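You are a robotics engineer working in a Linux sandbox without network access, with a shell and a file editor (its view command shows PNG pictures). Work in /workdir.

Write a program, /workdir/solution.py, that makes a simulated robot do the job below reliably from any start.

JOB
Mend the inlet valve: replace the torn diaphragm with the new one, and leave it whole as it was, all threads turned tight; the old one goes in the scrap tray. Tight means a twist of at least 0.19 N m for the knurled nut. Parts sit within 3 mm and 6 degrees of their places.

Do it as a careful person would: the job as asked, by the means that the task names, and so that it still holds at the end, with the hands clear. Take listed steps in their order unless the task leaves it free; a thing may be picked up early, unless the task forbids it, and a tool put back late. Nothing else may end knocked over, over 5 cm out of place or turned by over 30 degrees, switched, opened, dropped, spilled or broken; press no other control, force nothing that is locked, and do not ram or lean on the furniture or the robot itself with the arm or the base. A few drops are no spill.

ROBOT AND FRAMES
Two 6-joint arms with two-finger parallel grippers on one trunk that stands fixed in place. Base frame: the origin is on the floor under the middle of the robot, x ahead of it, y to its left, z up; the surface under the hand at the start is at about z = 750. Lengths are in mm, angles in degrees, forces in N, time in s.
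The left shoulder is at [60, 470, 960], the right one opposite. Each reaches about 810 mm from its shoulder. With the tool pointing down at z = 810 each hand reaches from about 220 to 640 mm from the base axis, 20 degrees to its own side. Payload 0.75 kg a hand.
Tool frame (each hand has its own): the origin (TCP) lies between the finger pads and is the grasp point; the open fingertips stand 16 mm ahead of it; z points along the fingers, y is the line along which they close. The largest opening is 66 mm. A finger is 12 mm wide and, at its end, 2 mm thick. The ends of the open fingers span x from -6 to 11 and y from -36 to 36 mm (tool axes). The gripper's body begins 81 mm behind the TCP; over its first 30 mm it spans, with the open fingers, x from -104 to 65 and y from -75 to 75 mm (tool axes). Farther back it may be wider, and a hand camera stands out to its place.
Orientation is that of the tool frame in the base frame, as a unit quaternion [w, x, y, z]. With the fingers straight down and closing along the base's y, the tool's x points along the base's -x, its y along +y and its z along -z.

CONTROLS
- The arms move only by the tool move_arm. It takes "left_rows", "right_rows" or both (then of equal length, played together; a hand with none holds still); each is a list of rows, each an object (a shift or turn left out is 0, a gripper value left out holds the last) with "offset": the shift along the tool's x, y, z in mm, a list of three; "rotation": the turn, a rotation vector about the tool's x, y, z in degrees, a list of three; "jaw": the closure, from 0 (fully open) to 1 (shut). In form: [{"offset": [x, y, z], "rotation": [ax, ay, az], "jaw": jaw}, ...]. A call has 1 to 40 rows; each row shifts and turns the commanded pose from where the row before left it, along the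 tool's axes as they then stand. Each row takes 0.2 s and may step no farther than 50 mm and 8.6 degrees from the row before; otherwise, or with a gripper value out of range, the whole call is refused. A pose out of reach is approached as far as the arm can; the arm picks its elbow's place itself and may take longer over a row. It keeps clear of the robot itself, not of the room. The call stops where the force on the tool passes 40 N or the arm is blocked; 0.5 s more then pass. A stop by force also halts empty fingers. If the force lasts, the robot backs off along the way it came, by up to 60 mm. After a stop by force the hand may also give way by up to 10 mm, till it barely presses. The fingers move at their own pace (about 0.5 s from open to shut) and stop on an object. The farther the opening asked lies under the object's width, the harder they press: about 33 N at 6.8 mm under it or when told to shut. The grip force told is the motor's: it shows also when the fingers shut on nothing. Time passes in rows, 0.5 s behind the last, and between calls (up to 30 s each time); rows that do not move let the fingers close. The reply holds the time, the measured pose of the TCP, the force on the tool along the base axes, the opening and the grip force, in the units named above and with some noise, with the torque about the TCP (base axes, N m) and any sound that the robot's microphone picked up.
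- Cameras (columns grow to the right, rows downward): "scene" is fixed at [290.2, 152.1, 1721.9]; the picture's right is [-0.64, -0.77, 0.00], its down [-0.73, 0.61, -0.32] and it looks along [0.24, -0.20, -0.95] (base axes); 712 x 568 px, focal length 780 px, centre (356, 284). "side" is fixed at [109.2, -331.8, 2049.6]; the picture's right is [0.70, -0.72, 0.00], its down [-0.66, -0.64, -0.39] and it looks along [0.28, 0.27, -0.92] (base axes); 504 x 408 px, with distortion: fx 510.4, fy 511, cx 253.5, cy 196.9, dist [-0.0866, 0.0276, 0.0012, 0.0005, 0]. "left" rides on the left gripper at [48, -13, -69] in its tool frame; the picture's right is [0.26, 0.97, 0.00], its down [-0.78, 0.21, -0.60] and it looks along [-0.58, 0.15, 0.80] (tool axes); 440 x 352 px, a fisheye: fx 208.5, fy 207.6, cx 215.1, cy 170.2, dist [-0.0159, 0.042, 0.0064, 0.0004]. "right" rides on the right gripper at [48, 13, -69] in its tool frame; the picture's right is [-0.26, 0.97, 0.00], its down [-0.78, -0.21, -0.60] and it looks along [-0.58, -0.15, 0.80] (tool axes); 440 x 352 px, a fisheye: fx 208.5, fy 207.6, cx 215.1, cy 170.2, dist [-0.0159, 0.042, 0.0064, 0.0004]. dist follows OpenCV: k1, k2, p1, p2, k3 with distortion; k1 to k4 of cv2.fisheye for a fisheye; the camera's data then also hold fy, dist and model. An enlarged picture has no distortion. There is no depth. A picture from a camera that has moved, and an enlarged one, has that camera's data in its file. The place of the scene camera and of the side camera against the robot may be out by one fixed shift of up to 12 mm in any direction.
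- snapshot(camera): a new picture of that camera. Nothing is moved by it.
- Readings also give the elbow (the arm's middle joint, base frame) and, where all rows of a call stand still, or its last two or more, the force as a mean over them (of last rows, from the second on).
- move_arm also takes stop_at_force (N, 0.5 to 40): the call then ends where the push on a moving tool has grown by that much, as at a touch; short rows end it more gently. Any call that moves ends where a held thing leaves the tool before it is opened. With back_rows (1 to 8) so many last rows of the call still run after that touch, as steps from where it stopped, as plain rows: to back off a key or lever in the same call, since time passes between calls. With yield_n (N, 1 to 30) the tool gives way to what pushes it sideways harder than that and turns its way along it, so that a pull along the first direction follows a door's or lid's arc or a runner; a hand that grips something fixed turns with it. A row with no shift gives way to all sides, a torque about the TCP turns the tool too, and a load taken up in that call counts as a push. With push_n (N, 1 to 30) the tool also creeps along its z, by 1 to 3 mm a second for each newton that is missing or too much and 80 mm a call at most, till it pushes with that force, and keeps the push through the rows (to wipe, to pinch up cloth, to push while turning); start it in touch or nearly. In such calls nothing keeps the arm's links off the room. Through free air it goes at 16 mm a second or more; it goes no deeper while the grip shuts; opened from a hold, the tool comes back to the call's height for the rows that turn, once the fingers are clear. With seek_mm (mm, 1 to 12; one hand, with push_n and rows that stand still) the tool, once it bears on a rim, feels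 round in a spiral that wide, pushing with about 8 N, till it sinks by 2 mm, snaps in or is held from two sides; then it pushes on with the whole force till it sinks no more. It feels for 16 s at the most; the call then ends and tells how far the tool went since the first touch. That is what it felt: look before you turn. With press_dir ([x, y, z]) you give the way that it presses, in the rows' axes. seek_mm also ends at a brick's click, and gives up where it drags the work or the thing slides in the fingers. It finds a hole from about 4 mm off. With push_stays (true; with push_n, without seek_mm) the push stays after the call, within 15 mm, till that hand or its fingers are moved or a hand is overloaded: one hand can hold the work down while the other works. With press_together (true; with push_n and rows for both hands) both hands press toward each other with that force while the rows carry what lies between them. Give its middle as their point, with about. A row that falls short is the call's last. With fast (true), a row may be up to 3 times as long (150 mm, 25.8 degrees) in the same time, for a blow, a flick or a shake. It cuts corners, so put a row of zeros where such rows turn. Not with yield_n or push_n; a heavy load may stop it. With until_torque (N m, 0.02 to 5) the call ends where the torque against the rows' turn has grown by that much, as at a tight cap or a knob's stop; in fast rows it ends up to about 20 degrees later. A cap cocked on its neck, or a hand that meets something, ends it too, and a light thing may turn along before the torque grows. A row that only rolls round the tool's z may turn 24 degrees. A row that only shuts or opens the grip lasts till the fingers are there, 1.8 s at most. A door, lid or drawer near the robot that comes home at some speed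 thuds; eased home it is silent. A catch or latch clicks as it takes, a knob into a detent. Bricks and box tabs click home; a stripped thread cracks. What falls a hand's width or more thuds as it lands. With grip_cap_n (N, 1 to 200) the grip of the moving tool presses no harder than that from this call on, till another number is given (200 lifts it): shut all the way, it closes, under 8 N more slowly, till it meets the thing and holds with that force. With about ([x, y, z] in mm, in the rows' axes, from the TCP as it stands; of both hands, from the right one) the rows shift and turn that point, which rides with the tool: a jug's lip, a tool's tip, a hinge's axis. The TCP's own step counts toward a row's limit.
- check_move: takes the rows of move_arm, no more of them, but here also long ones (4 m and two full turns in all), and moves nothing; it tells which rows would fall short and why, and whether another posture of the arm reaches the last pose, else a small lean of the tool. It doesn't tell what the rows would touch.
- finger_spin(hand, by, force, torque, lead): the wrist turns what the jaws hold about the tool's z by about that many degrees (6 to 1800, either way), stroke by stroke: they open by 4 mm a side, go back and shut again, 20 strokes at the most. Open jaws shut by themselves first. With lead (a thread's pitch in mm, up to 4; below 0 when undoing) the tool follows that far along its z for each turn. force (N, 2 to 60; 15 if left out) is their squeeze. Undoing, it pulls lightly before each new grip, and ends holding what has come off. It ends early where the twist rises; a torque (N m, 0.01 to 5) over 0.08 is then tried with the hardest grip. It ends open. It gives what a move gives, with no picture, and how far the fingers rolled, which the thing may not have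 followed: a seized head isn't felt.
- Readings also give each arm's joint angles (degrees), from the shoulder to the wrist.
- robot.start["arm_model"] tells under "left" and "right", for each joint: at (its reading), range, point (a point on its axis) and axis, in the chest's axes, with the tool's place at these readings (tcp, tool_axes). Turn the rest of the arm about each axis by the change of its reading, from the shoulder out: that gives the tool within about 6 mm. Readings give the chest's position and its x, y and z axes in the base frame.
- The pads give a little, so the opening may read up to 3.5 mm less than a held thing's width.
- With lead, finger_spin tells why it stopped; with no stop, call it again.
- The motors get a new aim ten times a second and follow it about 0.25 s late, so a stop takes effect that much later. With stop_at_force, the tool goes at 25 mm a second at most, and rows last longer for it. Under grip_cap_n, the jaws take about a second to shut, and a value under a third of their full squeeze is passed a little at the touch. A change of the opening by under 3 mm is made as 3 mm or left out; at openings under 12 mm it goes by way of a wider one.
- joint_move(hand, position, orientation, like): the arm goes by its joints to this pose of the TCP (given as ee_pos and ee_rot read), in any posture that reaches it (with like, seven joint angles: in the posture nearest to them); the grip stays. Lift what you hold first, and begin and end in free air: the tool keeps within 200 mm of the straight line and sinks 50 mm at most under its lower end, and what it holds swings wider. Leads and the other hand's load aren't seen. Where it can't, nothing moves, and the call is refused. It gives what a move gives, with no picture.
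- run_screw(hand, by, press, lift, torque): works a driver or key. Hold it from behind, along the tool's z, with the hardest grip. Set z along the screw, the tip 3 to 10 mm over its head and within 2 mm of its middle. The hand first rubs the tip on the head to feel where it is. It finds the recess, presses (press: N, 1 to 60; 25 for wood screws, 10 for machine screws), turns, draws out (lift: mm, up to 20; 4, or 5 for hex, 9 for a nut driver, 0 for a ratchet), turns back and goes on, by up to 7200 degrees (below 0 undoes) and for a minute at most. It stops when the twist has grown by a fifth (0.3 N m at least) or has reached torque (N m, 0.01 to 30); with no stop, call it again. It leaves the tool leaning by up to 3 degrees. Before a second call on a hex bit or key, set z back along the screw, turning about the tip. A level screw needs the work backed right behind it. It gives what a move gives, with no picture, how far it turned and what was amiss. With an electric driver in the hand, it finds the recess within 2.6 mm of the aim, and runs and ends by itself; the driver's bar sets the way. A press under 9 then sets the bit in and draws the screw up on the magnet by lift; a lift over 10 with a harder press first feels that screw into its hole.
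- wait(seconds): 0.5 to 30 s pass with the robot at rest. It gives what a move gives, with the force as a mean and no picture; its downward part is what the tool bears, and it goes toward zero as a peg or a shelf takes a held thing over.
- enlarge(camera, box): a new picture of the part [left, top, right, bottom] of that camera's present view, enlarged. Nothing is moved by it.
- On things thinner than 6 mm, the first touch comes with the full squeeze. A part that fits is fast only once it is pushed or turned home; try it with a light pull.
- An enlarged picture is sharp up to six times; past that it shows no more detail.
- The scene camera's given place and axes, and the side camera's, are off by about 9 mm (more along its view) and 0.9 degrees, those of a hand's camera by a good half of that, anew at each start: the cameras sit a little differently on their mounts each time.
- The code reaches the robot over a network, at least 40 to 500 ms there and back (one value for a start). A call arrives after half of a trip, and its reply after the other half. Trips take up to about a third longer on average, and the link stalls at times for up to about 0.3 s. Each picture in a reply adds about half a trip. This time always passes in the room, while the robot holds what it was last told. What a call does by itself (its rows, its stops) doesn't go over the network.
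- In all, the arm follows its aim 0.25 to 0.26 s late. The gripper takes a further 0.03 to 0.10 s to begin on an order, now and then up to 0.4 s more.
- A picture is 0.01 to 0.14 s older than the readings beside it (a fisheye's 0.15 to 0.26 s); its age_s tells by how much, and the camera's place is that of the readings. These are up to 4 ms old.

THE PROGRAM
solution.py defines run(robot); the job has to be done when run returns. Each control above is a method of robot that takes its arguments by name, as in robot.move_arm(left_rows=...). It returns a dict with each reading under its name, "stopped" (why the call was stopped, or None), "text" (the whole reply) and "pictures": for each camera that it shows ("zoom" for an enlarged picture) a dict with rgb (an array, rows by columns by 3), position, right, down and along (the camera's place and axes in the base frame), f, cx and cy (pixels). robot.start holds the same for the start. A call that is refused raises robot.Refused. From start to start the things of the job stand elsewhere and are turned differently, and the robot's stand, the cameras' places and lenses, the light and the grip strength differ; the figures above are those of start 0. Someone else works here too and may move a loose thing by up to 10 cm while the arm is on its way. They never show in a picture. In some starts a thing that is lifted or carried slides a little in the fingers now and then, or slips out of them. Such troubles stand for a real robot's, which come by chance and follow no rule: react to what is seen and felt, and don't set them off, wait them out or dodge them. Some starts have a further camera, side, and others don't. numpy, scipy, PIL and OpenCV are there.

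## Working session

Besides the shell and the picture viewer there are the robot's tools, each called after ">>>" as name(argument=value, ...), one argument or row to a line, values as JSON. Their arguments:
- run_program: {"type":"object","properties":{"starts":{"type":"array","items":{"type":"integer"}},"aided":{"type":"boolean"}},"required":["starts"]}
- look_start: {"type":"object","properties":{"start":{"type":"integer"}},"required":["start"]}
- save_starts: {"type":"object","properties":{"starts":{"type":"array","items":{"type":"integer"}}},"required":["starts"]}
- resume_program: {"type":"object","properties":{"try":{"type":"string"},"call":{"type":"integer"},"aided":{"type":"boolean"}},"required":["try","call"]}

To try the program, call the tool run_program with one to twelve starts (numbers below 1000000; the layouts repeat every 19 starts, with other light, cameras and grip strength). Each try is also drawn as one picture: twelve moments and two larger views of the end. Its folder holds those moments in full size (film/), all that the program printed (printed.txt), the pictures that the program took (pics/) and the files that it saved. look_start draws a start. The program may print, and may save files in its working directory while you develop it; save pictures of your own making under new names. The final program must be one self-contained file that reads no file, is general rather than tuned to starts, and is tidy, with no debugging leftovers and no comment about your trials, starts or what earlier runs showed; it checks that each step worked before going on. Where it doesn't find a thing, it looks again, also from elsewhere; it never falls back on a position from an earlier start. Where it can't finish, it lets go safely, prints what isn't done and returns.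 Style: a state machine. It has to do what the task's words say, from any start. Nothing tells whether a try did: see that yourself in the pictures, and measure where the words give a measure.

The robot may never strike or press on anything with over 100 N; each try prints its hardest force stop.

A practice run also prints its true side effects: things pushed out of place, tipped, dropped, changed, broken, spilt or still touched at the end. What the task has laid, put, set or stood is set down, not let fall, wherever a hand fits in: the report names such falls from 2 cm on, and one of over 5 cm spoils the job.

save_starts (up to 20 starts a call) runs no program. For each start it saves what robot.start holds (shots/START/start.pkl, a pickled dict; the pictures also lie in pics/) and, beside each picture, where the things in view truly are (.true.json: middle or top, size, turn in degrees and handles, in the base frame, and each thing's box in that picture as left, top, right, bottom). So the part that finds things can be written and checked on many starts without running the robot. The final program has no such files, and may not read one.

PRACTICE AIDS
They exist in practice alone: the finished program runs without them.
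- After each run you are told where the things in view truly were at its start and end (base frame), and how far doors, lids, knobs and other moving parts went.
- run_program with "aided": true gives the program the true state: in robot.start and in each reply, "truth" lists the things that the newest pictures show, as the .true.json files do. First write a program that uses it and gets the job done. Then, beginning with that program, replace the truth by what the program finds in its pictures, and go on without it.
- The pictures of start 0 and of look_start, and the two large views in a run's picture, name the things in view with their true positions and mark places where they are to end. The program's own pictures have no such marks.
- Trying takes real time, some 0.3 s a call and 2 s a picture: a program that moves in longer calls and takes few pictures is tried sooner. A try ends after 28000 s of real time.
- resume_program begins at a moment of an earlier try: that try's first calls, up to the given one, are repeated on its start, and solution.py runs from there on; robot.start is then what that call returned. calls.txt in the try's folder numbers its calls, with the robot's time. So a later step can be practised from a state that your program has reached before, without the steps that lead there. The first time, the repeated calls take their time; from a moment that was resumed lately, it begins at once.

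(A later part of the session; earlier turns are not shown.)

```bash
cd /workdir && cat src/f_chain* src/g_arm* src/h_survey*
```

```text
# ---------------------------------------------------------------- one arm's kinematics

JOINTS = [0, 1, 3, 4, 5, 6]


class Chain:
    """The arm as its motors read it."""

    def __init__(self, model, chest):
        self.zero = np.radians(np.array(model['at'])[JOINTS])
        self.range = np.radians(np.array(model['range'])[JOINTS])
        self.points = apply(chest, np.array(model['point'])[JOINTS])
        self.axes = unit(np.array(model['axis'])[JOINTS] @ chest[:3, :3].T)
        self.tool = chest @ rigid(Rotation.from_matrix(np.transpose(model['tool_axes'])).as_matrix(), model['tcp'])
        self.shoulder = self.points[1]
        self.roll_way = np.sign(self.axes[5] @ self.tool[:3, 2])

    def solve(self, angles):
        """The tool's pose, its Jacobian in base axes, and the elbow's place."""
        pose, points, axes = np.eye(4), [], []
        for point, axis, angle in zip(self.points, self.axes, angles - self.zero):
            points.append(pose[:3, :3] @ point + pose[:3, 3])
            axes.append(pose[:3, :3] @ axis)
            rot = cv2.Rodrigues(axis * angle)[0]
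            pose = pose @ rigid(rot, point - rot @ point)
        pose = pose @ self.tool
        return pose, np.hstack([np.cross(axes, pose[:3, 3] - points), axes]).T, points[2]

    def pose(self, angles):
        return self.solve(angles)[0]

    def rough(self, pose):
        """Joint angles of the usual posture that come near to a pose."""
        x, y = pose[:2, 3] - self.shoulder[:2]
        angles = np.r_[np.arctan2(y, x) * np.sign(self.axes[0, 2]), np.radians([20, 80, 0, 80, 0])]
        now, slopes, _ = self.solve(angles)
        angles[5] = wrap(yaw_of(pose) - yaw_of(now)) * np.sign(slopes[5, 5])
        return angles

    def angles(self, pose, near=None):
        """The joint angles for a pose, sought from near; None where there are none."""
        angles = self.rough(pose) if near is None else np.array(near, float)
        for _ in range(40):
            now, slopes, _ = self.solve(angles)
            miss = pose_gap(now, pose)
            if np.abs(miss * [1, 1, 1, 300, 300, 300]).max() < 0.01:
                return angles
            step = np.linalg.solve(slopes + 1e-9 * np.eye(6), miss)
            angles += step * min(1.0, 0.3 / np.abs(step).max())
            angles[2] = max(angles[2], 13 * DEG)
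        return None


def pose_gap(start, end):
    """The shift and the turn that lead from start to end, in base axes."""
    return np.r_[end[:3, 3] - start[:3, 3], cv2.Rodrigues(end[:3, :3] @ start[:3, :3].T)[0].ravel()]


# ---------------------------------------------------------------- one arm

FULL_OPENING = 66.0
DOWN = turn(y=np.pi)
# How far each joint's command leads it against friction, and how quickly its sag under weight is learnt.
FRICTION = np.radians([0.14, 0.8, 0.28, 0.22, 0.22, 0.2])
SAG_GAIN = np.array([0.1, 0.7, 0.6, 0.2, 0.2, 0.1])
STIRRED = np.radians([0.04, 0.06, 0.06, 0.1, 0.1, 0.15])
STIFFNESS = np.array([1250, 6000, 4200, 1300, 3000, 170]) / DEG   # N mm for a radian


class Arm(Eye):
    """Moves one arm in true poses: the motors' readings plus the offsets that the survey has found."""

    def __init__(self, robot, side):
        super().__init__(robot, side)
        start = robot.start
        self.sign = 1 if side == 'left' else -1
        self.chain = Chain(start['arm_model'][side], rigid(np.transpose(start['chest axes']), start['chest position']))
        self.offsets = np.zeros(6)
        self.read(start)
        self.told_mount = self.mount = inv(self.tool) @ camera_pose(self.lens)
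        self.aim = self.angles.copy()
        self.aim_known = False
        self.sag, self.friction = np.radians([0, -0.6, -0.2, 0, 0, 0]), FRICTION.copy()

    def read(self, reply):
        side = self.name
        w, x, y, z = reply[side + '_ee_rot']
        self.angles = np.radians(np.array(reply[side + '_joint angles'])[JOINTS])
        self.sharpen(rigid(Rotation.from_quat([x, y, z, w]).as_matrix(), reply[side + '_ee_pos']), 0.05 * DEG)
        self.opening = reply[side + '_opening']
        self.force = np.array(reply.get(side + '_mean force', reply[side + '_wrist_force']))
        self.moment = np.array(reply[side + '_moment'])
        return reply

    def sharpen(self, told, doubt):
        """Correct the joint angles, which are known within doubt, by a reading of the tool's pose."""
        pose, slopes, _ = self.chain.solve(self.angles)
        weights = 1 / np.array([0.1, 0.1, 0.1, 0.001, 0.001, 0.001])
        matrix = np.vstack([slopes * weights[:, None], np.eye(6) / doubt])
        wanted = np.r_[pose_gap(pose, told) * weights, np.zeros(6)]
        self.angles = self.angles + np.linalg.lstsq(matrix, wanted, rcond=None)[0]

    @property
    def tool(self):
        return self.chain.pose(self.angles + self.offsets)

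    @property
    def camera(self):
        return self.tool @ self.mount

    def angles_for(self, pose):
        """The readings at which the tool truly has this pose."""
        angles = self.chain.angles(pose)
        if angles is None:
            raise Trouble(f'a pose is out of the {self.name} arm\'s reach')
        angles -= self.offsets
        return np.r_[angles[:5], wrap(angles[5])]

    def reaches(self, pose, elbow=24.0, roll=165.0):
        """Whether the arm can take a pose with its elbow bent and its wrist rolled within these degrees."""
        angles = self.chain.angles(pose)
        return angles is not None and elbow < angles[2] / DEG < 165 and abs(wrap(angles[5] - self.offsets[5])) < roll * DEG

    def eased(self, pose):
        """The pose, with the fingers leant outward as far as it takes to keep the elbow bent."""
        axis = unit(np.cross(pose[:3, 3] - self.chain.shoulder, [0, 0, 1]))
        for lean in np.arange(0, 45, 3) * DEG:
            leant = rigid(turn(*axis * lean)[:3, :3] @ pose[:3, :3], pose[:3, 3])
            if self.reaches(leant, 30, 181):
                return leant
        return pose

    def rolled(self, pose, roll):
        """The pose, turned about the tool's axis till the last joint reads roll."""
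        return self.chain.pose(np.r_[self.angles_for(pose)[:5], roll] + self.offsets)

    def play(self, aims, jaw=None, free=True, **options):
        """Command a list of joint angles, one row each. Gives the reason for a stop, or None."""
        if np.any(np.array(aims) < self.chain.range[:, 0]) or np.any(np.array(aims) > self.chain.range[:, 1]):
            raise Trouble(f'a pose is beyond the {self.name} arm\'s joints')
        before, trend = self.angles, aims[-1] - ([self.aim] + list(aims))[max(len(aims) - 4, 0)]
        for first in range(0, len(aims), 40):
            batch = [self.aim] + list(aims[first:first + 40])
            poses = [self.chain.pose(aim) for aim in batch]
            steps = [to_vector(inv(a) @ b) for a, b in zip(poses, poses[1:])]
            steps = [np.r_[np.zeros(5), self.chain.roll_way * (b[5] - a[5])] if np.array_equal(a[:5], b[:5]) else step
                     for a, b, step in zip(batch, batch[1:], steps)]
            rows = [{'offset': step[:3].tolist(), 'rotation': np.degrees(step[3:]).tolist()} for step in steps]
            if jaw is not None:
                rows[0]['jaw'] = float(np.clip(1 - jaw / FULL_OPENING, 0, 1))
            reply = self.read(self.robot.move_arm(**{self.name + '_rows': rows}, **options))
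            self.aim = batch[-1].copy()
            if reply['stopped']:
                self.lose_aim()
                return reply['stopped']
        if free and self.aim_known:
            self.learn(self.angles - before, trend)
        return None

    def learn(self, went, trend):
        """A joint that has just moved in free air shows the lead it needs; one that stuck shows a bound."""
        way = np.sign(went)
        moved = (np.abs(went) > STIRRED) & (went * trend > 0)
        load = self.aim - self.angles - self.sag
        error = np.where(moved, load - way * self.friction, load - np.clip(load, -self.friction, self.friction))
        self.sag = self.sag + SAG_GAIN * error
        self.friction = np.clip(self.friction + 0.12 * error * np.where(moved, way, np.sign(load)), 0.5 * FRICTION, 1.8 * FRICTION)

    def lose_aim(self):
        """After a stop the command lies near the tool, but it is not told where."""
        self.aim, self.aim_known = self.angles.copy(), False

    def fix_aim(self):
        """Rows add up small errors. In free air, make the command known again by giving it outright."""
        pose = self.chain.pose(self.aim)
        x, y, z, w = Rotation.from_matrix(pose[:3, :3]).as_quat()
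        try:
            self.read(self.robot.joint_move(hand=self.name, position=pose[:3, 3].tolist(), orientation=[w, x, y, z],
                                            like=np.insert(np.degrees(self.aim), 2, 0.0).tolist()))
            self.aim_known = True
        except self.robot.Refused:
            pass

    def open_to(self, opening, **options):
        return self.play([self.aim], jaw=opening, free=False, **options)

    def roll_to(self, angle, pace=23.5, **options):
        """Turn the last joint alone."""
        count = max(1, int(np.ceil(abs(angle - self.aim[5]) / (pace * DEG))))
        return self.play([np.r_[self.aim[:5], a] for a in np.linspace(self.aim[5], angle, count + 1)[1:]], free=False, **options)

    def line(self, end, pace=20.0, swing=6.0):
        """Joint angles along the straight way from the present command to the command end."""
        start, goal = self.chain.pose(self.aim), self.chain.pose(end)
        gap = pose_gap(start, goal)
        count = int(max(1, np.ceil(np.linalg.norm(gap[:3]) / pace), np.ceil(np.linalg.norm(gap[3:]) / (swing * DEG))))
        aims = []
        for part in np.arange(1, count) / count:
            near = self.aim + part * (end - self.aim)
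            pose = rigid(turn(*gap[3:] * part)[:3, :3] @ start[:3, :3], start[:3, 3] + gap[:3] * part)
            found = self.chain.angles(pose, near)
            aims.append(near if found is None else found)
        return aims + [end]

    def swing_to(self, end, jaw=None, pace=35.0):
        """Go by the joints to the command end, easing in and out and not dipping on the way."""
        start = self.aim
        poses = [self.chain.pose(start + part * (end - start)) for part in np.linspace(0, 1, 9)]
        gaps = np.array([pose_gap(a, b) for a, b in zip(poses, poses[1:])])
        need = max(np.linalg.norm(gaps[:, :3], axis=1).max() / pace, np.linalg.norm(gaps[:, 3:], axis=1).max() / (7.5 * DEG))
        speeds = np.r_[0.35, 0.7, np.ones(max(int(np.ceil(8 * need - 2.1)), 0)), 0.7, 0.35]
        aims = []
        for part in np.cumsum(speeds) / speeds.sum():
            aim = start + part * (end - start)
            pose = self.chain.pose(aim)
            dip = poses[0][2, 3] + part * (poses[-1][2, 3] - poses[0][2, 3]) - pose[2, 3]
            raised = self.chain.angles(shift(z=dip) @ pose, aim) if dip > 1 else None
            aims.append(aim if raised is None else raised)
        return self.play(aims, jaw)

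    def lead(self, goal):
        """The command that brings each joint to goal against its friction and its sag."""
        way = goal - self.angles
        held = np.clip(self.aim - goal - self.sag, -0.5 * self.friction, 0.5 * self.friction)
        return goal + self.sag + np.where(np.abs(way) > STIRRED, np.sign(way) * self.friction, held)

    def step_to(self, pose, pace=20.0, jaw=None, **options):
        """Go straight to a true pose."""
        return self.play(self.line(self.lead(self.angles_for(pose)), pace), jaw, **options)

    def travel(self, pose, jaw=None):
        """Go through free air to a true pose."""
        goal = self.angles_for(pose)
        self.fix_aim()
        stop = self.swing_to(self.lead(goal), jaw)
        if stop:
            raise Trouble(f'the {self.name} arm was stopped on its way: {stop}')

    def rise(self, height, pace=12.0):
        """Go straight up to a height."""
        pose = self.tool
        if height > pose[2, 3] + 1:
            self.step_to(self.eased(shift(z=height - pose[2, 3]) @ pose), pace)

    def relax(self):
        """Stay, without pressing on anything."""
        self.play([self.angles + self.sag], free=False)

    def settle(self, pose, across=0.7, height=1.5, tries=8):
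        """The joints stick and slip, so step towards a pose again and again. Gives the gap that is left."""
        for _ in range(tries):
            gap = pose_gap(self.tool, pose)
            if np.hypot(*gap[:2]) < across and abs(gap[2]) < height and np.linalg.norm(gap[3:]) < 1.5 * DEG:
                break
            if self.step_to(pose, 8.0):
                break
        return pose_gap(self.tool, pose)[:3]

    def swung(self, angles, height):
        """The joint angles with the shoulder alone turned till the tool is at a height."""
        angles = angles.copy()
        for _ in range(2):
            pose, slopes, _ = self.chain.solve(angles + self.offsets)
            angles[1] += (height - pose[2, 3]) / slopes[2, 1]
        return angles

    def poise(self, pose, gap, across, tries=9):
        """Hover over a pose where a dip of the shoulder alone will lead to it."""
        hover = self.swung(self.angles_for(pose), pose[2, 3] + gap)
        for number in range(tries):
            miss = pose_gap(self.chain.pose(self.swung(self.angles, pose[2, 3]) + self.offsets), pose)
            level = abs(self.tool[2, 3] - pose[2, 3] - gap) < 0.5 * gap
            if level and np.hypot(*miss[:2]) < across * (1 + 0.1 * number) and np.linalg.norm(miss[3:]) < 1.5 * DEG:
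                break
            if self.play(self.line(self.lead(hover), 8.0)):
                break

    def dip(self, height):
        """Go down a few millimetres by the shoulder alone, which keeps the other joints from slipping."""
        start, end = self.angles + self.sag, self.swung(self.angles, height) + self.sag
        lead = np.sign(end - start) * self.friction
        self.play([start] + list(np.linspace(start + 0.6 * lead, end + lead, 5)), free=False)
        if self.tool[2, 3] > height + 1.5 and self.aim_known:
            self.play(list(np.linspace(self.aim, self.aim + self.swung(self.angles, height) - self.angles, 4)[1:]), free=False)

    def sink(self, pose, stride=9.0, lag=5.0):
        """Go down to a pose in strides, but no farther than where something bears the tool. Gives the height left."""
        above = self.tool[2, 3] - pose[2, 3]
        for height in np.linspace(above, 0, max(int(np.ceil(above / stride)), 1) + 1)[1:]:
            stop = self.step_to(shift(z=height) @ pose, 4.0, free=False)
            if stop or self.tool[2, 3] - pose[2, 3] - height > lag:
                break
        return self.tool[2, 3] - pose[2, 3]

    def shove(self, force, lever, twist):
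        """Push with a force (N) that acts at lever from the TCP, and turn by twist about the upright."""
        slopes = self.chain.solve(self.angles + self.offsets)[1]
        way = np.linalg.solve(slopes, np.r_[unit(force[:2]), np.zeros(4)])
        bend = slopes.T @ np.r_[force, 0, 0, np.cross(lever, force)[2]] / STIFFNESS
        end = self.angles + self.sag + np.clip(way / (0.05 * DEG), -1, 1) * self.friction + bend
        end += np.linalg.solve(slopes, np.r_[np.zeros(5), twist])
        return self.play(self.line(end, 6.0, 2.0), free=False)

    def note_pose(self, picture):
        self.sharpen(camera_pose(picture) @ inv(self.told_mount), 0.15 * DEG)

    def own_parts(self):
        return [(finger_solids(max(self.opening, 0.0)), inv(self.mount))]


# ---------------------------------------------------------------- calibration

def adjoint(pose):
    """Carries a small motion from the frame of pose to the frame that pose is given in."""
    rot, (x, y, z) = pose[:3, :3], pose[:3, 3]
    return np.block([[rot, np.array([[0, -z, y], [z, 0, -x], [-y, x, 0]]) @ rot], [np.zeros((3, 3)), rot]])


class Survey:
    """A Kalman filter over the valve's pose and each arm's joint offsets and camera mount."""

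    OFFSETS = np.radians([0.6, 0.6, 0.6, 3.0, 3.0, 3.0])
    WANDER = np.radians([0.02, 0.03, 0.03, 0.04, 0.04, 0.04])

    def __init__(self, arms):
        self.arms = arms
        self.valve = None
        self.cover = np.zeros((6 + 12 * len(arms),) * 2)
        for arm in arms:
            joints, mount = self.slots(arm)
            self.cover[joints, joints] = np.diag(self.OFFSETS ** 2)
            self.cover[mount, mount] = spread(3, 3, 4, 0.5, 0.5, 0.5)

    def slots(self, arm):
        first = 6 + 12 * self.arms.index(arm)
        return slice(first, first + 6), slice(first + 6, first + 12)

    def place_valve(self, pose, doubt):
        self.valve = pose
        self.cover[:6], self.cover[:, :6] = 0, 0
        self.cover[:6, :6] = doubt

    def slopes(self, arm, pose):
        """How a thing at pose seems to move in the camera, in its own axes, with the arm's unknowns."""
        tool, jacobian, _ = arm.chain.solve(arm.angles + arm.offsets)
        joints, mount = self.slots(arm)
        slopes = np.zeros((6, len(self.cover)))
        slopes[:, joints] = -adjoint(inv(pose) @ shift(*tool[:3, 3])) @ jacobian
        slopes[:, mount] = -adjoint(inv(pose) @ tool @ arm.mount)
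        return slopes

    def valve_slopes(self, arm):
        slopes = self.slopes(arm, self.valve)
        slopes[:, :6] = np.eye(6)
        return slopes

    def doubt(self, slopes):
        return slopes @ self.cover @ slopes.T

    def wander(self, arm):
        joints = self.slots(arm)[0]
        self.cover[joints, joints] += np.diag(self.WANDER ** 2)

    def jolt(self, reach=1.5, twist=1.0):
        """The valve stands loose and may have slid on the board."""
        self.cover[:6, :6] += spread(reach, reach, 0, 0, 0, twist)

    def update(self, slopes, miss, noise):
        gain = self.cover @ slopes.T @ np.linalg.inv(self.doubt(slopes) + noise)
        step = gain @ miss
        keep = np.eye(len(step)) - gain @ slopes
        self.cover = keep @ self.cover @ keep.T + gain @ noise @ gain.T
        if self.valve is not None:
            self.valve = self.valve @ from_vector(step[:6])
        for arm in self.arms:
            joints, mount = self.slots(arm)
            arm.offsets = arm.offsets + step[joints]
            arm.mount = arm.mount @ from_vector(step[mount])

    def slide_valve(self, pose, reach, twist):
        """The valve has been slid over the board to about this pose."""
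        slid = inv(self.valve) @ pose
        self.valve = self.valve @ upright(*slid[:2, 3], 0, yaw_of(slid))
        self.jolt(reach, twist)

    def saw_valve(self, arm, fit):
        noise = np.linalg.inv(fit.info + 1e-6 * np.eye(6)) + spread(0.1, 0.1, 0.1, 0.04, 0.04, 0.04)
        miss = to_vector(inv(self.valve) @ arm.camera @ fit.pose)
        doubt = self.doubt(self.valve_slopes(arm)) + noise + spread(0.5, 0.5, 0.5, 0.3, 0.3, 0.3)
        if np.any(np.square(miss / 4)[[0, 1, 5]] > np.diag(doubt)[[0, 1, 5]]):
            self.slide_valve(arm.camera @ fit.pose, np.hypot(*miss[:2]) + 2, abs(miss[5]) / DEG + 1)
            miss = to_vector(inv(self.valve) @ arm.camera @ fit.pose)
        curve = np.linalg.norm(miss[3:]) * np.linalg.norm(miss[:3])
        self.update(self.valve_slopes(arm), miss, noise + spread(curve, curve, curve, *[curve / 4] * 3))

    def mount_slopes(self, arm):
        slopes = np.zeros((6, len(self.cover)))
        slopes[:, self.slots(arm)[1]] = -adjoint(arm.mount)
        return slopes

    def saw_fingers(self, arm, fit):
        noise = np.linalg.inv(fit.info + 1e-6 * np.eye(6)) + spread(0.15, 0.15, 0.15, 0.3, 0.3, 0.3)
        self.update(self.mount_slopes(arm), to_vector(arm.mount @ fit.pose), noise)
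```

```bash
cd /workdir && cat src/i_bench* src/j_ground*
```

```text
# ---------------------------------------------------------------- what lies where

class Part:
    """A loose thing. It rides on its host (the survey's valve, an arm's camera, another part or None) at local."""

    def __init__(self, name, solids, seat=None, entry=0.0, grasp=0.0, opening=0, width=0.0, yaws=None, squeeze=200):
        self.name, self.solids = name, solids
        self.seat = seat                            # its pose on what it belongs on
        self.entry = entry                          # how high over its seat it meets its guides
        self.grasp = grasp                          # the TCP's height over its foot
        self.opening, self.width = opening, width   # the jaws' opening before and in the grip
        self.yaws = yaws                            # the hand's turns on it in degrees; None for a round part
        self.squeeze = squeeze                      # the cap on the grip's force
        self.host, self.local = None, None
        self.radius = np.linalg.norm(corners_of(solids)[:, :2], axis=1).max()


class Bench:
    """The valve, its parts and the things round it, and the looks that keep their poses up to date."""

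    def __init__(self, survey):
        self.survey = survey
        self.board = None
        self.tray = Part('scrap tray', TRAY, yaws=(0, 180))
        self.nuts = [Part('knurled nut', NUT, shift(x, 0, 102.3), 11.7, 20.2, 38, 23.8) for x in (-STUD, STUD)]
        self.yoke = Part('yoke', YOKE, shift(z=94.5), 19.5, 17.8, 46, 28.8, (0, 180))
        self.coil = Part('coil', COIL, shift(z=65), 39, 31, 54, 40, (45, 135))
        self.bonnet = Part('bonnet', BONNET, shift(z=42), 72, 53, 36, 19, (0, 180))
        self.spring = Part('spring', SPRING, shift(z=26.5), 7, 18, 26, 10.9)
        self.plunger = Part('plunger', PLUNGER, shift(z=13.6), 8, 27, 26, 10.4)
        self.old, self.new = (Part(name, diaphragm_solids(stuff), shift(z=30.4), 10.4, 28, 30, 16, squeeze=16)
                              for name, stuff in (('torn diaphragm', 'brown'), ('new diaphragm', 'blue')))
        self.upper = self.nuts + [self.yoke, self.coil, self.bonnet]
        for part, host in [(part, survey) for part in self.upper + [self.old]] + [(self.plunger, self.old), (self.spring, self.plunger)]:
            part.host, part.local = host, part.seat
        self.parts = self.upper + [self.spring, self.plunger, self.old, self.new, self.tray]

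    @property
    def level(self):
        """The height of the board's top."""
        return self.survey.valve[2, 3]

    def frame(self, host):
        if host is None:
            return np.eye(4)
        if isinstance(host, Part):
            return self.pose(host)
        return host.camera if isinstance(host, Arm) else host.valve

    def pose(self, part):
        return self.frame(part.host) @ part.local

    def hand_over(self, part, host, pose=None):
        part.host, part.local = host, inv(self.frame(host)) @ (self.pose(part) if pose is None else pose)

    def held_by(self, arm):
        return next((part for part in self.parts if part.host is arm), None)

    def bearer(self, host):
        """What bears a pile of parts in the end: the survey's valve, an arm or None."""
        return self.bearer(host.host) if isinstance(host, Part) else host

    def lying(self):
        """The known things that lie about on the board and the table."""
        return [part for part in self.parts if part.host is None and part.local is not None]

    def body(self):
        """The bare valve. While the bonnet is off, its recess shows the colour of the diaphragm in it."""
        inside = [part for part in (self.old, self.new) if part.host is self.survey and self.bonnet.host is not self.survey]
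        return BODY + [disc(part.solids[0].stuff, 19.55, 40.8) for part in inside]

    def model(self, thing):
        """The solids of a part or of the valve with what rides on it, and the list of all that they stand for."""
        if thing is self.survey:
            solids, riders = self.body(), [part for part in self.upper if part.host is thing]
        else:
            solids, riders = thing.solids, [part for part in self.parts if part.host is thing and thing is not self.tray]
        members = [thing]
        for rider in riders:
            more, within = self.model(rider)
            solids, members = solids + [solid.moved(rider.local) for solid in more], members + within
        return solids, members

    def scenery(self, eye, without):
        """All but some things, as a camera is to see them."""
        valve = self.survey.valve
        things = [(TABLE, shift(z=TABLE_TOP if valve is None else self.level - BOARD_THICKNESS))]
        if self.board is not None:
            things.append((BOARD, self.board))
        if valve is not None:
            things += [(part.solids, self.pose(part)) for part in self.parts if part.local is not None and part not in without]
            things += [] if self.survey in without else [(self.body(), valve)]
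        return eye.own_parts() + [(solids, inv(eye.camera) @ pose) for solids, pose in things]

    def fit(self, eye, thing, pose, doubt, new_view=True):
        """Fit a thing's model, from a pose with the covariance doubt, to an enlarged view."""
        solids, members = self.model(thing)
        in_camera = inv(eye.camera) @ pose
        if new_view:
            sway = 2.5 * np.sqrt(doubt[0, 0]) * eye.lens['f'] / np.linalg.norm(in_camera[:3, 3])
            eye.zoom(apply(pose, corners_of(solids)), 8 + min(sway, 30))
        others = self.scenery(eye, members)
        if thing is self.survey and self.board is None:
            others.append((BOARD, in_camera))
        guess = in_camera if self.bearer(thing) is eye else inv(eye.camera) @ pose
        fit = fit_model(eye.view, solids, guess, doubt, others)
        for _ in range(2):
            if fit.share > 0.85 or doubt[0, 0] < 16:
                break
            fit = max(fit, fit_model(eye.view, solids, fit.pose, doubt / 4, others), key=lambda f: f.share)
        return fit

    def see_valve(self, arm):
        """Fit the valve to a new picture. Tells whether it was found."""
        survey = self.survey
        survey.wander(arm)
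        doubt = 1.5 * survey.doubt(survey.valve_slopes(arm)) + spread(0.7, 0.7, 0.7, 0.3, 0.3, 0.3)
        fit = self.fit(arm, survey, survey.valve, doubt)
        if fit.share < 0.7:
            fit = max(fit, self.fit(arm, survey, survey.valve, doubt + spread(6, 6, 0, 0, 0, 5), False), key=lambda f: f.share)
        if fit.share > 0.6 and fit.count > 40:
            survey.saw_valve(arm, fit)
            return True
        return False

    def see_part(self, eye, part, doubt, least=0.42, new_view=True):
        """Fit a part to a picture; doubt is the covariance of its present pose. Tells whether it was found."""
        fit = self.fit(eye, part, self.pose(part), doubt, new_view)
        if fit.share > least and fit.count > 25:
            self.hand_over(part, part.host, eye.camera @ fit.pose)
            return True
        return False

    def see_fingers(self, arm):
        """Tie the camera's mount to the fingers that it sees."""
        arm.zoom(apply(arm.tool, [[x, y * (arm.opening / 2 + 8), z] for x in (-15, 20) for y in (-1, 1) for z in (22, -15)]))
        doubt = 1.5 * self.survey.doubt(self.survey.mount_slopes(arm)) + spread(0.5, 0.5, 0.5, 0.2, 0.2, 0.2)
        fit = fit_model(arm.view, finger_solids(arm.opening, fit=True), inv(arm.mount), doubt, self.scenery(arm, [])[1:])
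        if fit.share > 0.6:
            self.survey.saw_fingers(arm, fit)

    def search(self, eye, thing, around, reach, swing, snapshot=None):
        """Search a camera's whole picture for a thing, within reach (mm) and swing (degrees) of the pose around."""
        solids, members = self.model(thing)
        size = np.linalg.norm(corners_of(solids)[:, :2], axis=1).max()
        step = float(np.clip(900 / size, 3, 15))
        yaws = np.arange(-(swing // step), swing // step + 1) * step * DEG
        taken = [part for part in self.lying() if part not in members and thing is not self.survey]
        best = Fit(np.eye(4))
        for number, pose in enumerate((snapshot or eye.snapshot()).likely_poses(solids, around, reach, yaws)):
            if any(apart(pose[:3, 3], part.local[:3, 3]) < 0.6 * min(part.radius, 40) for part in taken):
                continue
            lean = 2.5 if thing in (self.survey, self.tray) else 6
            fit = self.fit(eye, thing, pose, spread(6, 6, 4, lean, lean, 0.6 * step if swing else 0.1))
            best = fit if fit.share > best.share and fit.count > 25 else best
            if best.share > 0.8 and (swing < 180 or number > 0):
                break
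        return best if best.share > (0.6 if thing is self.survey else 0.5) else None

    def find(self, eye, part, around, reach, swing, snapshot=None):
        """Search for a part that lies on the board or the table. Tells whether it was found."""
        height = self.level - BOARD_THICKNESS / 2
        fit = self.search(eye, part, upright(*around[:2, 3], height, yaw_of(around)), reach, swing if part.yaws else 0, snapshot)
        if fit:
            self.hand_over(part, None, eye.camera @ fit.pose)
        return fit is not None


# ---------------------------------------------------------------- the free places

CELL = 4.0
XS, YS = np.arange(120, 800, CELL), np.arange(-560, 560, CELL)
PLACES = np.dstack(np.meshgrid(XS, YS, indexing='ij'))
NUT_REACH = 566.0   # how far from a shoulder the fingers still point straight down on a nut with ease
FINGER_ROOM = 36.0


def outside(pose, half, points):
    """How far level points lie outside a rectangle; below zero inside it."""
    local = (np.asarray(points)[..., :2] - pose[:2, 3]) @ levelled(pose)[:2, :2]
    gaps = np.abs(local) - half
    return np.linalg.norm(np.maximum(gaps, 0), axis=-1) + np.minimum(gaps.max(-1), 0)


def studs_of(valve):
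    return apply(valve, [[x, 0, STUD_TOP] for x in (-STUD, STUD)])


def farther_stud(valve, arm):
    return apart(studs_of(valve), arm.chain.shoulder).max()


def find_board(snapshots, valve):
    """The board's pose, from the patch round the valve that is yellower than the table."""
    wood = np.zeros(PLACES.shape[:2], bool)
    near = apart(PLACES, valve[:3, 3]) < 350
    for snapshot in snapshots:
        seen = snapshot.layer(snapshot.features(1.0), XS, YS, valve[2, 3])
        bright = seen[..., 0] > np.percentile(seen[near, 0], 85) - 1.8
        yellow = np.uint8(np.clip(100 + 25 * seen[..., 2], 0, 255))
        split = cv2.threshold(yellow[bright & near], 0, 255, cv2.THRESH_OTSU)[0]
        wood |= bright & (yellow > split)
    wood = cv2.morphologyEx(np.uint8(wood), cv2.MORPH_OPEN, np.ones((7, 7)))
    labels = cv2.connectedComponents(cv2.morphologyEx(wood, cv2.MORPH_CLOSE, np.ones((7, 7))))[1]
    counts = np.bincount(labels[near], minlength=2)[1:]
    patch = PLACES[labels == 1 + np.argmax(counts)]
    if len(patch) * CELL ** 2 < 2 * np.prod(BOARD_HALF):
        raise Trouble('the board is not in sight')
    middle, (length, width), angle = cv2.minAreaRect(np.float32(patch))
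    pose = upright(*middle, valve[2, 3], (angle + 90 * (length < width)) * DEG)

    def misfit(trial):
        gaps = outside(trial, BOARD_HALF, PLACES[rim])
        return np.sum(np.where(wood[rim] > 0, 1, -1) * np.tanh(gaps / CELL))

    rim = np.abs(outside(pose, BOARD_HALF, PLACES)) < 40
    for size in (8, 8, 8, 4, 4, 2, 2, 1):
        steps = [upright(size * x, size * y, 0, size * yaw / 300) for x, y, yaw in np.ndindex(3, 3, 3) - np.ones(3)]
        pose = min((pose @ step for step in steps), key=misfit)
    return pose


class Ground:
    """Where the table and the board were seen bare, and how much level room there is round each place."""

    def __init__(self, bench, snapshots):
        self.bench = bench
        gaps = outside(bench.board, BOARD_HALF, PLACES)
        self.floor = bench.level - BOARD_THICKNESS * (gaps > 0)
        self.room = np.zeros(gaps.shape)
        for surface, height in ((gaps < 0, bench.level), (gaps > 0, bench.level - BOARD_THICKNESS)):
            bare = np.zeros(gaps.shape, bool)
            for snapshot in snapshots:
                seen = snapshot.layer(snapshot.features(1.0), XS, YS, height)
                plain = surface & (seen[..., 3] < 0.3 * EDGE_WEIGHT) & (seen[..., 0] > np.percentile(seen[gaps < 0, 0], 85) - 1.8)
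                if np.sum(plain & (gaps < 80)) > 200:
                    usual = np.median(seen[plain & (gaps < 80)], axis=0)
                    bare |= plain & np.all(np.abs(seen - usual)[..., :3] < [1.1, 0.8, 0.8], axis=2)
            self.room = np.maximum(self.room, CELL * cv2.distanceTransform(np.pad(np.uint8(bare), 1), cv2.DIST_L2, 5)[1:-1, 1:-1])
        self.spots = {}

    def reserve(self, part, arms, valves):
        """Choose a place for a part that the arms reach, clear of the valve at each of some poses."""
        bench = self.bench
        own = max(part.radius, FINGER_ROOM)
        others = [(other.radius, other.local[:3, 3]) for other in bench.lying() if other is not part]
        others += [(other.radius, spot[:3, 3]) for other, spot in self.spots.items() if other is not part]
        lack = 4 * np.maximum(part.radius + 10 - self.room, 0)
        cost = 0.5 * np.maximum(part.radius + 30 - self.room, 0) + 0.1 * apart(PLACES, valves[0][:3, 3])
        for radius, place in others:
            lack += np.maximum(own + max(radius, FINGER_ROOM) + 8 - apart(PLACES, place), 0)
        for arm in arms:
            reach = apart(PLACES, arm.chain.shoulder)
            lack += np.maximum(reach - 560, 0) + np.maximum(250 - reach, 0)
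            cost += 0.3 * np.maximum(np.abs(reach - 410) - 70, 0)
        for stud in np.vstack([studs_of(valve) for valve in valves]):
            lack += np.maximum(part.radius + 80 - apart(PLACES, stud), 0)
            cost += np.maximum(145 - apart(PLACES, stud), 0)
        best = np.unravel_index(np.argmin(cost + 10 * lack), cost.shape)
        if lack[best] > 25:
            raise Trouble(f'there is no free place for the {part.name}')
        self.spots[part] = shift(*PLACES[best], self.floor[best])
        return self.spots[part]

    def slide_for(self, arm):
        """The pose nearest to the valve's own at which an arm reaches both nuts and nothing is in the way."""
        bench, valve = self.bench, self.bench.survey.valve
        rim = apply(valve, [[x, y, 0] for x in np.linspace(-76, 76, 9) for y in np.linspace(-48, 48, 7)])[:, :2]
        slides = np.mgrid[-130:131:5, -130:131:5].reshape(2, -1).T
        reach = apart(studs_of(valve)[:, :2] + slides[:, None], arm.chain.shoulder).max(1)
        cost = np.linalg.norm(slides, axis=1) + 3 * np.maximum(reach - NUT_REACH, 0) + 20 * np.maximum(reach - NUT_REACH - 10, 0)
        cost += 3 * np.maximum(outside(bench.board, BOARD_HALF, rim + slides[:, None]).max(1) - 8, 0)
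        for part in bench.lying():
            half = TRAY_HALF if part is bench.tray else np.full(2, 0.85 * part.radius)
            gaps = np.min([outside(part.local, half, rim + share * slides[:, None]) for share in (0.4, 0.7, 1)], axis=(0, 2))
            wanted = min(10, outside(part.local, half, rim).min())
            cost += np.minimum(10 * np.maximum(wanted - gaps, 0), 60 if part is bench.new else np.inf)
        if farther_stud(valve, arm) < NUT_REACH + 6:
            return valve
        return shift(*slides[np.argmin(cost)]) @ valve
```

```bash
cd /workdir && cat src/k_hand*
```

```text
# ---------------------------------------------------------------- handling the parts

CLEAR = 146.0   # height over the board at which a fingertip or a carried part passes over the valve
# The hand's outline in the tool's frame: x from and to, half the width, and the z that it comes down to.
HAND_BOXES = [(-104, 65, 75, -81), (25, 75, 36, -52)]
# Where the tries at a seat are aimed, along the tool's x and y.
AIMS = [(0, 0), (0, 0), (0.9, 0), (-0.9, 0), (0, 0.9), (0, -0.9), (1.7, 0), (-1.7, 0), (0, 0), (0, 0)]
# Viewpoints: the tool's lean, the way that it leans and its roll (degrees), and the camera's distance.
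SURVEY_VIEWS = [(0, 0, -45, 230), (25, 0, 0, 220), (18, 70, 60, 220), (18, -70, -70, 220),
                (0, 0, 140, 200), (0, 0, -140, 200), (10, 0, 90, 200)]
SEARCH_VIEWS = [(0, 0, 0, 320), (0, 0, 100, 320), (0, 0, -100, 320)]
ANY_TURN = np.arange(0, 360, 30) * DEG
STROKE = 160 * DEG   # the wrist rolls a nut from this far on one side to as far on the other
THREAD = 6.0         # a nut comes free this high over its seat; it climbs 1 mm a turn
SNUG, TIGHT = 0.11, 0.28   # readings of the twist in N m; the wrist's own friction is in them


class Hand:
    """What one arm does with the valve and its parts."""

    def __init__(self, arm, bench):
        self.arm, self.bench, self.survey = arm, bench, bench.survey
        self.gripped = None   # the load's pose in the camera's frame as it was gripped
        self.origin = None    # the load's host, and its pose on that, before it was lifted

    # ---- getting about

    def cruising_height(self):
        part = self.bench.held_by(self.arm)
        level = TABLE_TOP + BOARD_THICKNESS if self.survey.valve is None else self.bench.level
        return level + CLEAR + max(16.4, part.grasp if part else 0)

    def go(self, pose, jaw=None):
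        """Rise clear of everything, and go to a pose in free air."""
        self.arm.rise(self.cruising_height(), 20.0)
        self.arm.travel(self.arm.eased(pose), jaw)

    def go_over(self, pose, jaw=None):
        self.go(shift(z=max(self.cruising_height() - pose[2, 3], 0)) @ pose, jaw)

    def park(self):
        place = np.array([330, 430 * self.arm.sign, 1000])
        if np.linalg.norm(self.arm.tool[:3, 3] - place) > 60:
            self.go(shift(*place) @ DOWN)

    def face(self, target, lean, way, roll, distance):
        """Bring the camera to look at a point, leaning farther out where the reach calls for it."""
        arm = self.arm
        outward = np.arctan2(*(target - arm.chain.shoulder)[1::-1])
        for more in range(0, 65, 5):
            x, y = (lean * DEG * f(outward + way * DEG) + more * DEG * f(outward) for f in (np.cos, np.sin))
            rot = (turn(y, -x) @ turn(z=outward + roll * DEG) @ DOWN)[:3, :3]
            sight, offset = rot @ [-0.34, 0, 0.94], rot @ arm.mount[:3, 3]
            back = max(distance, (self.cruising_height() + 3 - target[2] + offset[2]) / max(-sight[2], 0.3))
            pose = rigid(rot, target - back * sight - offset)
            if arm.reaches(pose, 33):
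                return self.go_over(pose, None if self.bench.held_by(arm) else FULL_OPENING)
        raise Trouble(f'the {arm.name} arm gets no view of a place')

    def clearance(self, tool, valve=None):
        """How far the hand's body stays from the studs."""
        tops = apply(inv(tool) @ shift(z=8), studs_of(self.survey.valve if valve is None else valve))
        return min(np.linalg.norm(np.maximum([low - x, x - high, abs(y) - half, z - depth], 0))
                   for low, high, half, depth in HAND_BOXES for x, y, z in tops)

    def effort(self, tool):
        """How awkward a pose of the tool is."""
        if not self.arm.reaches(tool, 18):
            return np.inf
        angles = self.arm.angles_for(tool)
        return abs(angles[5]) + 0.3 * max(20 - self.clearance(tool), 0) + 10 * max(35 * DEG - angles[2], 0) + 5 * lean_of(tool @ DOWN)

    def handiest(self, choices, cost):
        costs = [cost(choice) for choice in choices]
        if np.isinf(min(costs)):
            raise Trouble(f'the {self.arm.name} arm does not reach far enough')
        return choices[int(np.argmin(costs))]

    # ---- looking

    def find_valve(self, swing=45):
        """Search for the valve round where it was thought to be, from one side after another."""
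        for view in SEARCH_VIEWS:
            self.face(apply(self.survey.valve, [0, 0, 50]), *view)
            fit = self.bench.search(self.arm, self.survey, self.survey.valve, 150, swing)
            if fit:
                return self.survey.saw_valve(self.arm, fit)
        raise Trouble('the valve is not to be found')

    def calibrate(self):
        """Learn the arm's errors by looking at the valve from all round, and at the fingers."""
        seen = 0
        for view in SURVEY_VIEWS:
            self.face(apply(self.survey.valve, [0, 0, 60]), *view)
            if self.bench.see_valve(self.arm):
                seen += 1
            else:
                self.find_valve()
        if seen < 4:
            raise Trouble(f'the {self.arm.name} camera does not see the valve well')

    def calibrate_fingers(self):
        for opening in (24, 46):
            self.arm.open_to(opening)
            self.bench.see_fingers(self.arm)

    def find(self, part, around, reach=140):
        """Search for a part round a pose, from one side after another. Tells whether it was found."""
        for view in SEARCH_VIEWS:
            self.face(np.r_[around[:2, 3], self.bench.level], *view)
            if self.bench.find(self.arm, part, around, reach, 180 if part is self.bench.coil else 85):
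                return True
        return False

    def look(self, part, reach=2.0, lean=0.5):
        """Fit a part that is not in a hand; reach (mm) and lean (degrees) tell how unsure its pose is."""
        return self.bench.see_part(self.arm, part, spread(reach, reach, min(reach, 1.5), lean, lean, 2 * reach if part.yaws else 0.1))

    def look_at(self, thing, reach):
        """Bring the pose of the valve, or of a pile of parts that lies about, up to date."""
        while isinstance(thing, Part) and thing.host is not None:
            thing = thing.host
        if thing is self.survey:
            if not self.bench.see_valve(self.arm):
                raise Trouble('the valve is not where it was')
        elif not (self.bench.see_part(self.arm, thing, spread(reach, reach, 1.5, reach / 2, reach / 2, reach if thing.yaws else 0.1), 0.6)
                  or self.look(thing, 8.0, 3.0)):
            raise Trouble(f'the {thing.name} is not where it was', thing)

    def look_at_load(self, part):
        """Find how a part lies in the fingers. It is taken to lie as it was gripped unless it has clearly slid."""
        for scale in (1, 4):
            part.local = self.gripped
            pivot = adjoint(inv(self.bench.pose(part)) @ self.arm.tool @ shift(x=2, z=12))
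            doubt = pivot @ spread(0.8 * scale, 0.5, 0.5 * scale, 0.7, 1.5 * scale, 1.5 if part.yaws else 0.1) @ pivot.T
            found = self.bench.see_part(self.arm, part, doubt, 0.4, new_view=scale == 1)
            slid = to_vector(inv(self.gripped) @ part.local)
            if found and (scale > 1 or slid @ np.linalg.solve(doubt, slid) < 12):
                self.gripped = self.gripped if scale == 1 else part.local
                return
        part.local = self.gripped

    def holds(self, part):
        return abs(self.arm.opening - part.width) < (3.6 if part.squeeze < 20 else 2.6)

    def check_load(self, part):
        if not self.holds(part):
            raise Trouble(f'the {part.name} has slipped out of the fingers', part)
        self.look_at_load(part)

    def spring_at_tips(self):
        """Whether the fingertips hold the spring, in the place where they are to hold the plunger."""
        arm = self.arm
        points = apply(inv(arm.mount), [[4, y, z] for y in (-1.5, 0, 1.5) for z in np.arange(6, 14, 0.5)])
        pixels = arm.view.project(points)
        return np.median(log_colour(arm.view.colours(pixels[None]))[..., 1]) > 0.45

    # ---- moving parts

    def turns(self, part, host, tool):
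        """The turns about a round part's axis that may be given to the tool. In the valve it keeps in line with the studs."""
        if self.bench.bearer(host) is not self.survey or part in self.bench.nuts:
            return ANY_TURN
        return yaw_of(self.survey.valve) - yaw_of(tool @ DOWN) + (np.array([0, 180]) - 15 * self.arm.sign) * DEG

    def grasp_on(self, part, yaw=0.0, lean=0.0):
        """The tool's pose in the part's frame. The pads' middle lies a little towards the camera."""
        return upright(0, 0, part.grasp, yaw) @ turn(y=-lean) @ DOWN @ shift(x=0 if part in self.bench.nuts else -1.5)

    def grasps(self, part, leans=(0,)):
        tool = self.bench.pose(part) @ self.grasp_on(part)
        yaws = np.radians(part.yaws) if part.yaws else self.turns(part, part.host, tool)
        return [self.grasp_on(part, yaw, lean * DEG) for yaw in yaws for lean in leans]

    def has_at_hand(self, part, valve=None):
        """Whether a part lies level, and where the hand gets straight down on it."""
        pose = self.bench.pose(part)
        tools = [levelled(pose) @ grasp for grasp in self.grasps(part)]
        return lean_of(pose) < 6 * DEG and any(self.arm.reaches(tool, 34) and self.clearance(tool, valve) > 12 for tool in tools)

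    def tool_for(self, part, pose):
        """The tool's pose that gives the held part a pose."""
        return pose @ inv(self.arm.mount @ part.local)

    def pick(self, part, leans=(0,)):
        """Grip a part and lift it clear."""
        arm, bench = self.arm, self.bench
        if part.host is arm:
            return
        stands = [bench.pose(part)] + ([self.survey.valve @ part.seat] if part.yaws and len(leans) == 1 else [])
        grasp = self.handiest(self.grasps(part, leans), lambda grasp: sum(self.effort(pose @ grasp) for pose in stands))
        self.go_over(bench.pose(part) @ grasp, part.opening)
        for height, reach in ((52, 3.0), (24, 1.5)):
            pose = shift(z=height) @ bench.pose(part) @ grasp
            if pose[2, 3] < arm.tool[2, 3]:
                arm.step_to(arm.eased(pose))
            self.look_at(part, reach)
        if np.linalg.norm(arm.settle(bench.pose(part) @ grasp, 0.9, 1.5)) > 3.5:
            raise Trouble(f'the hand does not get down to the {part.name}', part)
        arm.open_to(0, grip_cap_n=part.squeeze if part.squeeze > 20 or bench.plunger.host is part else 5)
        if not self.holds(part):
            raise Trouble(f'the grip on the {part.name} is {arm.opening} mm wide', part)
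        in_tool = inv(arm.tool) @ bench.pose(part)
        in_tool[1, 3] = 0
        self.origin = part.host, part.local
        bench.hand_over(part, arm, arm.tool @ in_tool)
        self.gripped = part.local
        self.survey.jolt(0.7, 0.5)
        start = arm.tool[2, 3]
        arm.rise(start + 8, 2.0)
        if self.holds(part):
            arm.rise(start + 14 + (0 if self.origin[0] is None else part.entry), 6.0)
        self.check_load(part)

    def let_go(self, part, host):
        """Open the fingers round a part that is borne, and draw them off it."""
        arm = self.arm
        arm.relax()
        self.bench.hand_over(part, host)
        arm.open_to(part.opening)
        arm.rise(arm.tool[2, 3] + 26, 6.0)

    def set_down(self, part, spot, host=None):
        """Stand the held part on a spot, which is given in the frame of host."""
        arm, bench = self.arm, self.bench

        def tool(yaw):
            return self.tool_for(part, levelled(bench.frame(host) @ spot) @ turn(z=yaw))

        yaw = self.handiest(ANY_TURN, lambda yaw: self.effort(tool(yaw)))
        self.go_over(tool(yaw))
        if host is not None:
            self.look_at(host, 4.0)
        arm.step_to(arm.eased(shift(z=30) @ tool(yaw)))
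        self.check_load(part)
        arm.settle(shift(z=10) @ tool(yaw), 2.0, 2.5, 3)
        for depth in (3, 7, 11):
            if arm.sink(shift(z=-depth) @ tool(yaw)) > 2.5:
                break
        self.let_go(part, host)
        if not (self.look(part, 2.0, 1.0) or self.look(part, 6.0, 4.0)):
            raise Trouble(f'the {part.name} is not where it was set down', part)

    def insert(self, part, host, push):
        """Lower the held part into its seat on host, and keep hold. push is the overtravel in mm."""
        arm, bench = self.arm, self.bench
        seat, entry = part.seat, part.entry

        def tool(height, yaw=0.0):
            return self.tool_for(part, bench.frame(host) @ shift(z=height) @ seat @ turn(z=yaw))

        if part in bench.nuts:
            seat, entry = seat @ shift(z=THREAD), entry - THREAD
            seat = seat @ turn(z=yaw_of(arm.rolled(tool(0), -STROKE * arm.chain.roll_way)) - yaw_of(tool(0)))
        elif not part.yaws:
            seat = seat @ turn(z=self.handiest(self.turns(part, host, tool(0)), lambda yaw: self.effort(tool(0, yaw))))
        self.go_over(tool(entry + 30))
        arm.step_to(arm.eased(tool(entry + 30)))
        self.look_at(host, 3.0)
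        for aside in AIMS:
            arm.settle(tool(entry + 12), 2.0, 3.0, 3)
            self.look_at(host, 1.5)
            self.check_load(part)
            arm.poise(tool(entry - 1) @ shift(*aside), 4.0, 0.4)
            arm.dip(tool(entry - 4.5)[2, 3])
            left = arm.sink(tool(-push)) - push
            self.survey.jolt(0.5, 0.4)
            if left < 1.8:
                return
            arm.rise(tool(entry + 10)[2, 3], 5.0)
        raise Trouble(f'the {part.name} does not go into its seat')

    def sits(self, part):
        """Look whether a part sits in its seat."""
        self.look_at(part.host, 1.0)
        if not self.bench.see_part(self.arm, part, spread(1.5, 1.5, 2.0, 2, 2, 2.5 if part.yaws else 0.1)):
            return False
        miss = inv(part.seat) @ part.local
        return (np.hypot(*miss[:2, 3]) < 2.6 and abs(miss[2, 3]) < 2.6 and lean_of(miss) < 5.5 * DEG
                and (not part.yaws or abs(yaw_of(miss)) < 4.5 * DEG))

    def fit_in(self, part, host, push=4):
        """Bring a part to its seat on host, leave it there and check it."""
        self.pick(part)
        self.insert(part, host, push)
        self.let_go(part, host)
        placed = part.local
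        if not self.sits(part):
            part.local = placed
            self.face(self.bench.pose(part)[:3, 3], 0, 0, 60, 170)
            if not self.sits(part):
                raise Trouble(f'the {part.name} does not sit right', part)
        part.local = upright(*part.local[:2, 3], part.seat[2, 3], yaw_of(part.local))

    # ---- the nuts

    def nut_height(self, nut):
        """How high over its seat the latest view of the valve shows a nut; None where it does not show."""
        fit = self.bench.fit(self.arm, nut, self.bench.pose(nut), spread(0.3, 0.3, 2.5, 0.1, 0.1, 0.1), new_view=False)
        return (inv(self.survey.valve @ nut.seat) @ self.arm.camera @ fit.pose)[2, 3] if fit.share > 0.45 else None

    def grip_nut(self, nut, roll, aside=0.0):
        """Close the fingers on a nut on its stud, with the wrist at a roll. Gives the height at which it was seen."""
        arm, bench = self.arm, self.bench

        def tool():
            return arm.rolled(bench.pose(nut) @ self.grasp_on(nut), roll) @ shift(x=-aside)

        if arm.aim_known and np.linalg.norm(pose_gap(arm.tool, tool())[:3]) < 6:
            arm.roll_to(roll)
        else:
            self.go_over(tool(), nut.opening)
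        self.look_at(self.survey, 1.0)
        height = self.nut_height(nut)
        if arm.tool[2, 3] > tool()[2, 3] + 20:
            arm.settle(shift(z=17) @ tool(), 2.0, 4.0, 2)
        if np.linalg.norm(arm.settle(tool(), 0.8, 1.5, 6)) > 3.5:
            raise Trouble('the hand does not get down to a nut')
        arm.open_to(0, grip_cap_n=200)
        if not self.holds(nut):
            raise Trouble(f'the grip on a nut is {arm.opening} mm wide')
        return height

    def release_nut(self, nut, height):
        """Take the twist off the wrist and open the fingers; the nut now stands at height."""
        arm = self.arm
        arm.play([np.r_[arm.aim[:5], arm.angles[5]]], jaw=nut.opening, free=False)
        nut.local = nut.seat @ shift(z=float(np.clip(height, 0, THREAD)))
        self.survey.jolt()

    def spin(self, nut, goal):
        """Turn a nut in long strokes till it stands at a height. The turns are counted, and checked by eye."""
        arm = self.arm
        height = (inv(nut.seat) @ nut.local)[2, 3]
        way = np.sign(height - goal)
        for _ in range(20):
            if way * (height - goal) < 0.05:
                return
            start = -way * STROKE * arm.chain.roll_way
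            seen = self.grip_nut(nut, start)
            if seen is not None and way * (seen - min(height, THREAD)) > 1.4:
                height = seen
            if way > 0 and height > THREAD - 1:
                arm.step_to(shift(z=-2) @ arm.tool, free=False)
            angle = min(way * (height - goal) * 2 * np.pi, 2 * STROKE)
            stop = arm.roll_to(start + way * angle * arm.chain.roll_way)
            height -= 0 if stop else way * angle / (2 * np.pi)
            self.release_nut(nut, height)
        raise Trouble('a nut does not follow the fingers')

    def start_nut(self, nut):
        """Set a nut on its stud and give it its first turn."""
        self.pick(nut)
        self.insert(nut, self.survey, 3)
        self.arm.roll_to(STROKE * self.arm.chain.roll_way)
        nut.host = self.survey
        self.release_nut(nut, THREAD - STROKE / np.pi)

    def twist(self, nut, wanted):
        """Turn a nut down step by step till the wrist feels a twist. Gives the twist that it felt."""
        arm, way = self.arm, self.arm.chain.roll_way
        step, span, aside = (7, 98, 1.5) if wanted > SNUG else (29, 319, 0.0)
        for _ in range(5):
            self.grip_nut(nut, -span / 2 * DEG * way, aside)
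            felt = [0.0]
            for _ in range(span // step):
                if arm.roll_to(arm.aim[5] + step * DEG * way, 15) or not self.holds(nut):
                    break
                felt.append(arm.moment[2])
                if np.mean(felt[-2:]) > wanted or felt[-1] > wanted + 0.06 or min(felt[-6:]) > 0.8 * TIGHT:
                    self.release_nut(nut, 0)
                    return np.mean(felt[-2:])
            self.release_nut(nut, 0)
        raise Trouble('a nut does not get tight')

    # ---- the valve

    def drag(self, target):
        """Slide the valve over the board to a pose, holding it low by its nearer end."""
        arm, survey = self.arm, self.survey
        end = np.sign(apply(inv(survey.valve), arm.chain.shoulder)[0])
        grasps = [upright(40 * end, 0, 43, np.pi * (end > 0)) @ turn(y=-lean * DEG) @ DOWN for lean in (15, 22, 30, 38)]
        grasp = self.handiest(grasps, lambda grasp: sum(lean_of(grasp @ DOWN) + 10 * max(35 * DEG - arm.angles_for(pose @ grasp)[2], 0)
                                                        if arm.reaches(pose @ grasp, 18) else np.inf for pose in (survey.valve, target)))
        self.go_over(survey.valve @ grasp @ shift(z=-100), FULL_OPENING)
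        for back in (95, 60, 26):
            arm.settle(arm.eased(survey.valve @ grasp @ shift(z=-back)), 1.5, 3.0, 3)
            self.look_at(survey, 1.0)
        if np.linalg.norm(arm.settle(survey.valve @ grasp, 1.5, 2.5, 4)) > 5:
            raise Trouble('the hand does not get down to the valve')
        arm.open_to(0, grip_cap_n=200)
        grip = inv(survey.valve) @ arm.tool
        pull, lift = 10.0, 2.0
        for _ in range(70):
            gap = pose_gap(arm.tool @ inv(grip), target)
            if abs(arm.opening - 55) > 4 or np.hypot(*gap[:2]) < 4:
                break
            way, before = unit(gap[:2]), arm.tool[:2, 3]
            if arm.shove(np.r_[pull * way, lift], arm.tool[:3, :3] @ inv(grip)[:3, 3], np.clip(gap[5], -3 * DEG, 3 * DEG)):
                break
            pull = float(np.clip(pull + 0.6 * (4 - (arm.tool[:2, 3] - before) @ way), 4, 30))
            lift = float(np.clip(lift + 0.4 * (arm.force[2] + 2), -6, 12))
        arm.play(arm.line(arm.angles + arm.sag, 8.0, 2.0), free=False)
        survey.slide_valve(arm.tool @ inv(grip), 3.0, 3.0)
        arm.open_to(FULL_OPENING)
        arm.step_to(arm.tool @ shift(z=-30), 8.0)
        arm.step_to(arm.eased(arm.tool @ shift(z=-65)))
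        self.look_at(survey, 1.0)
```

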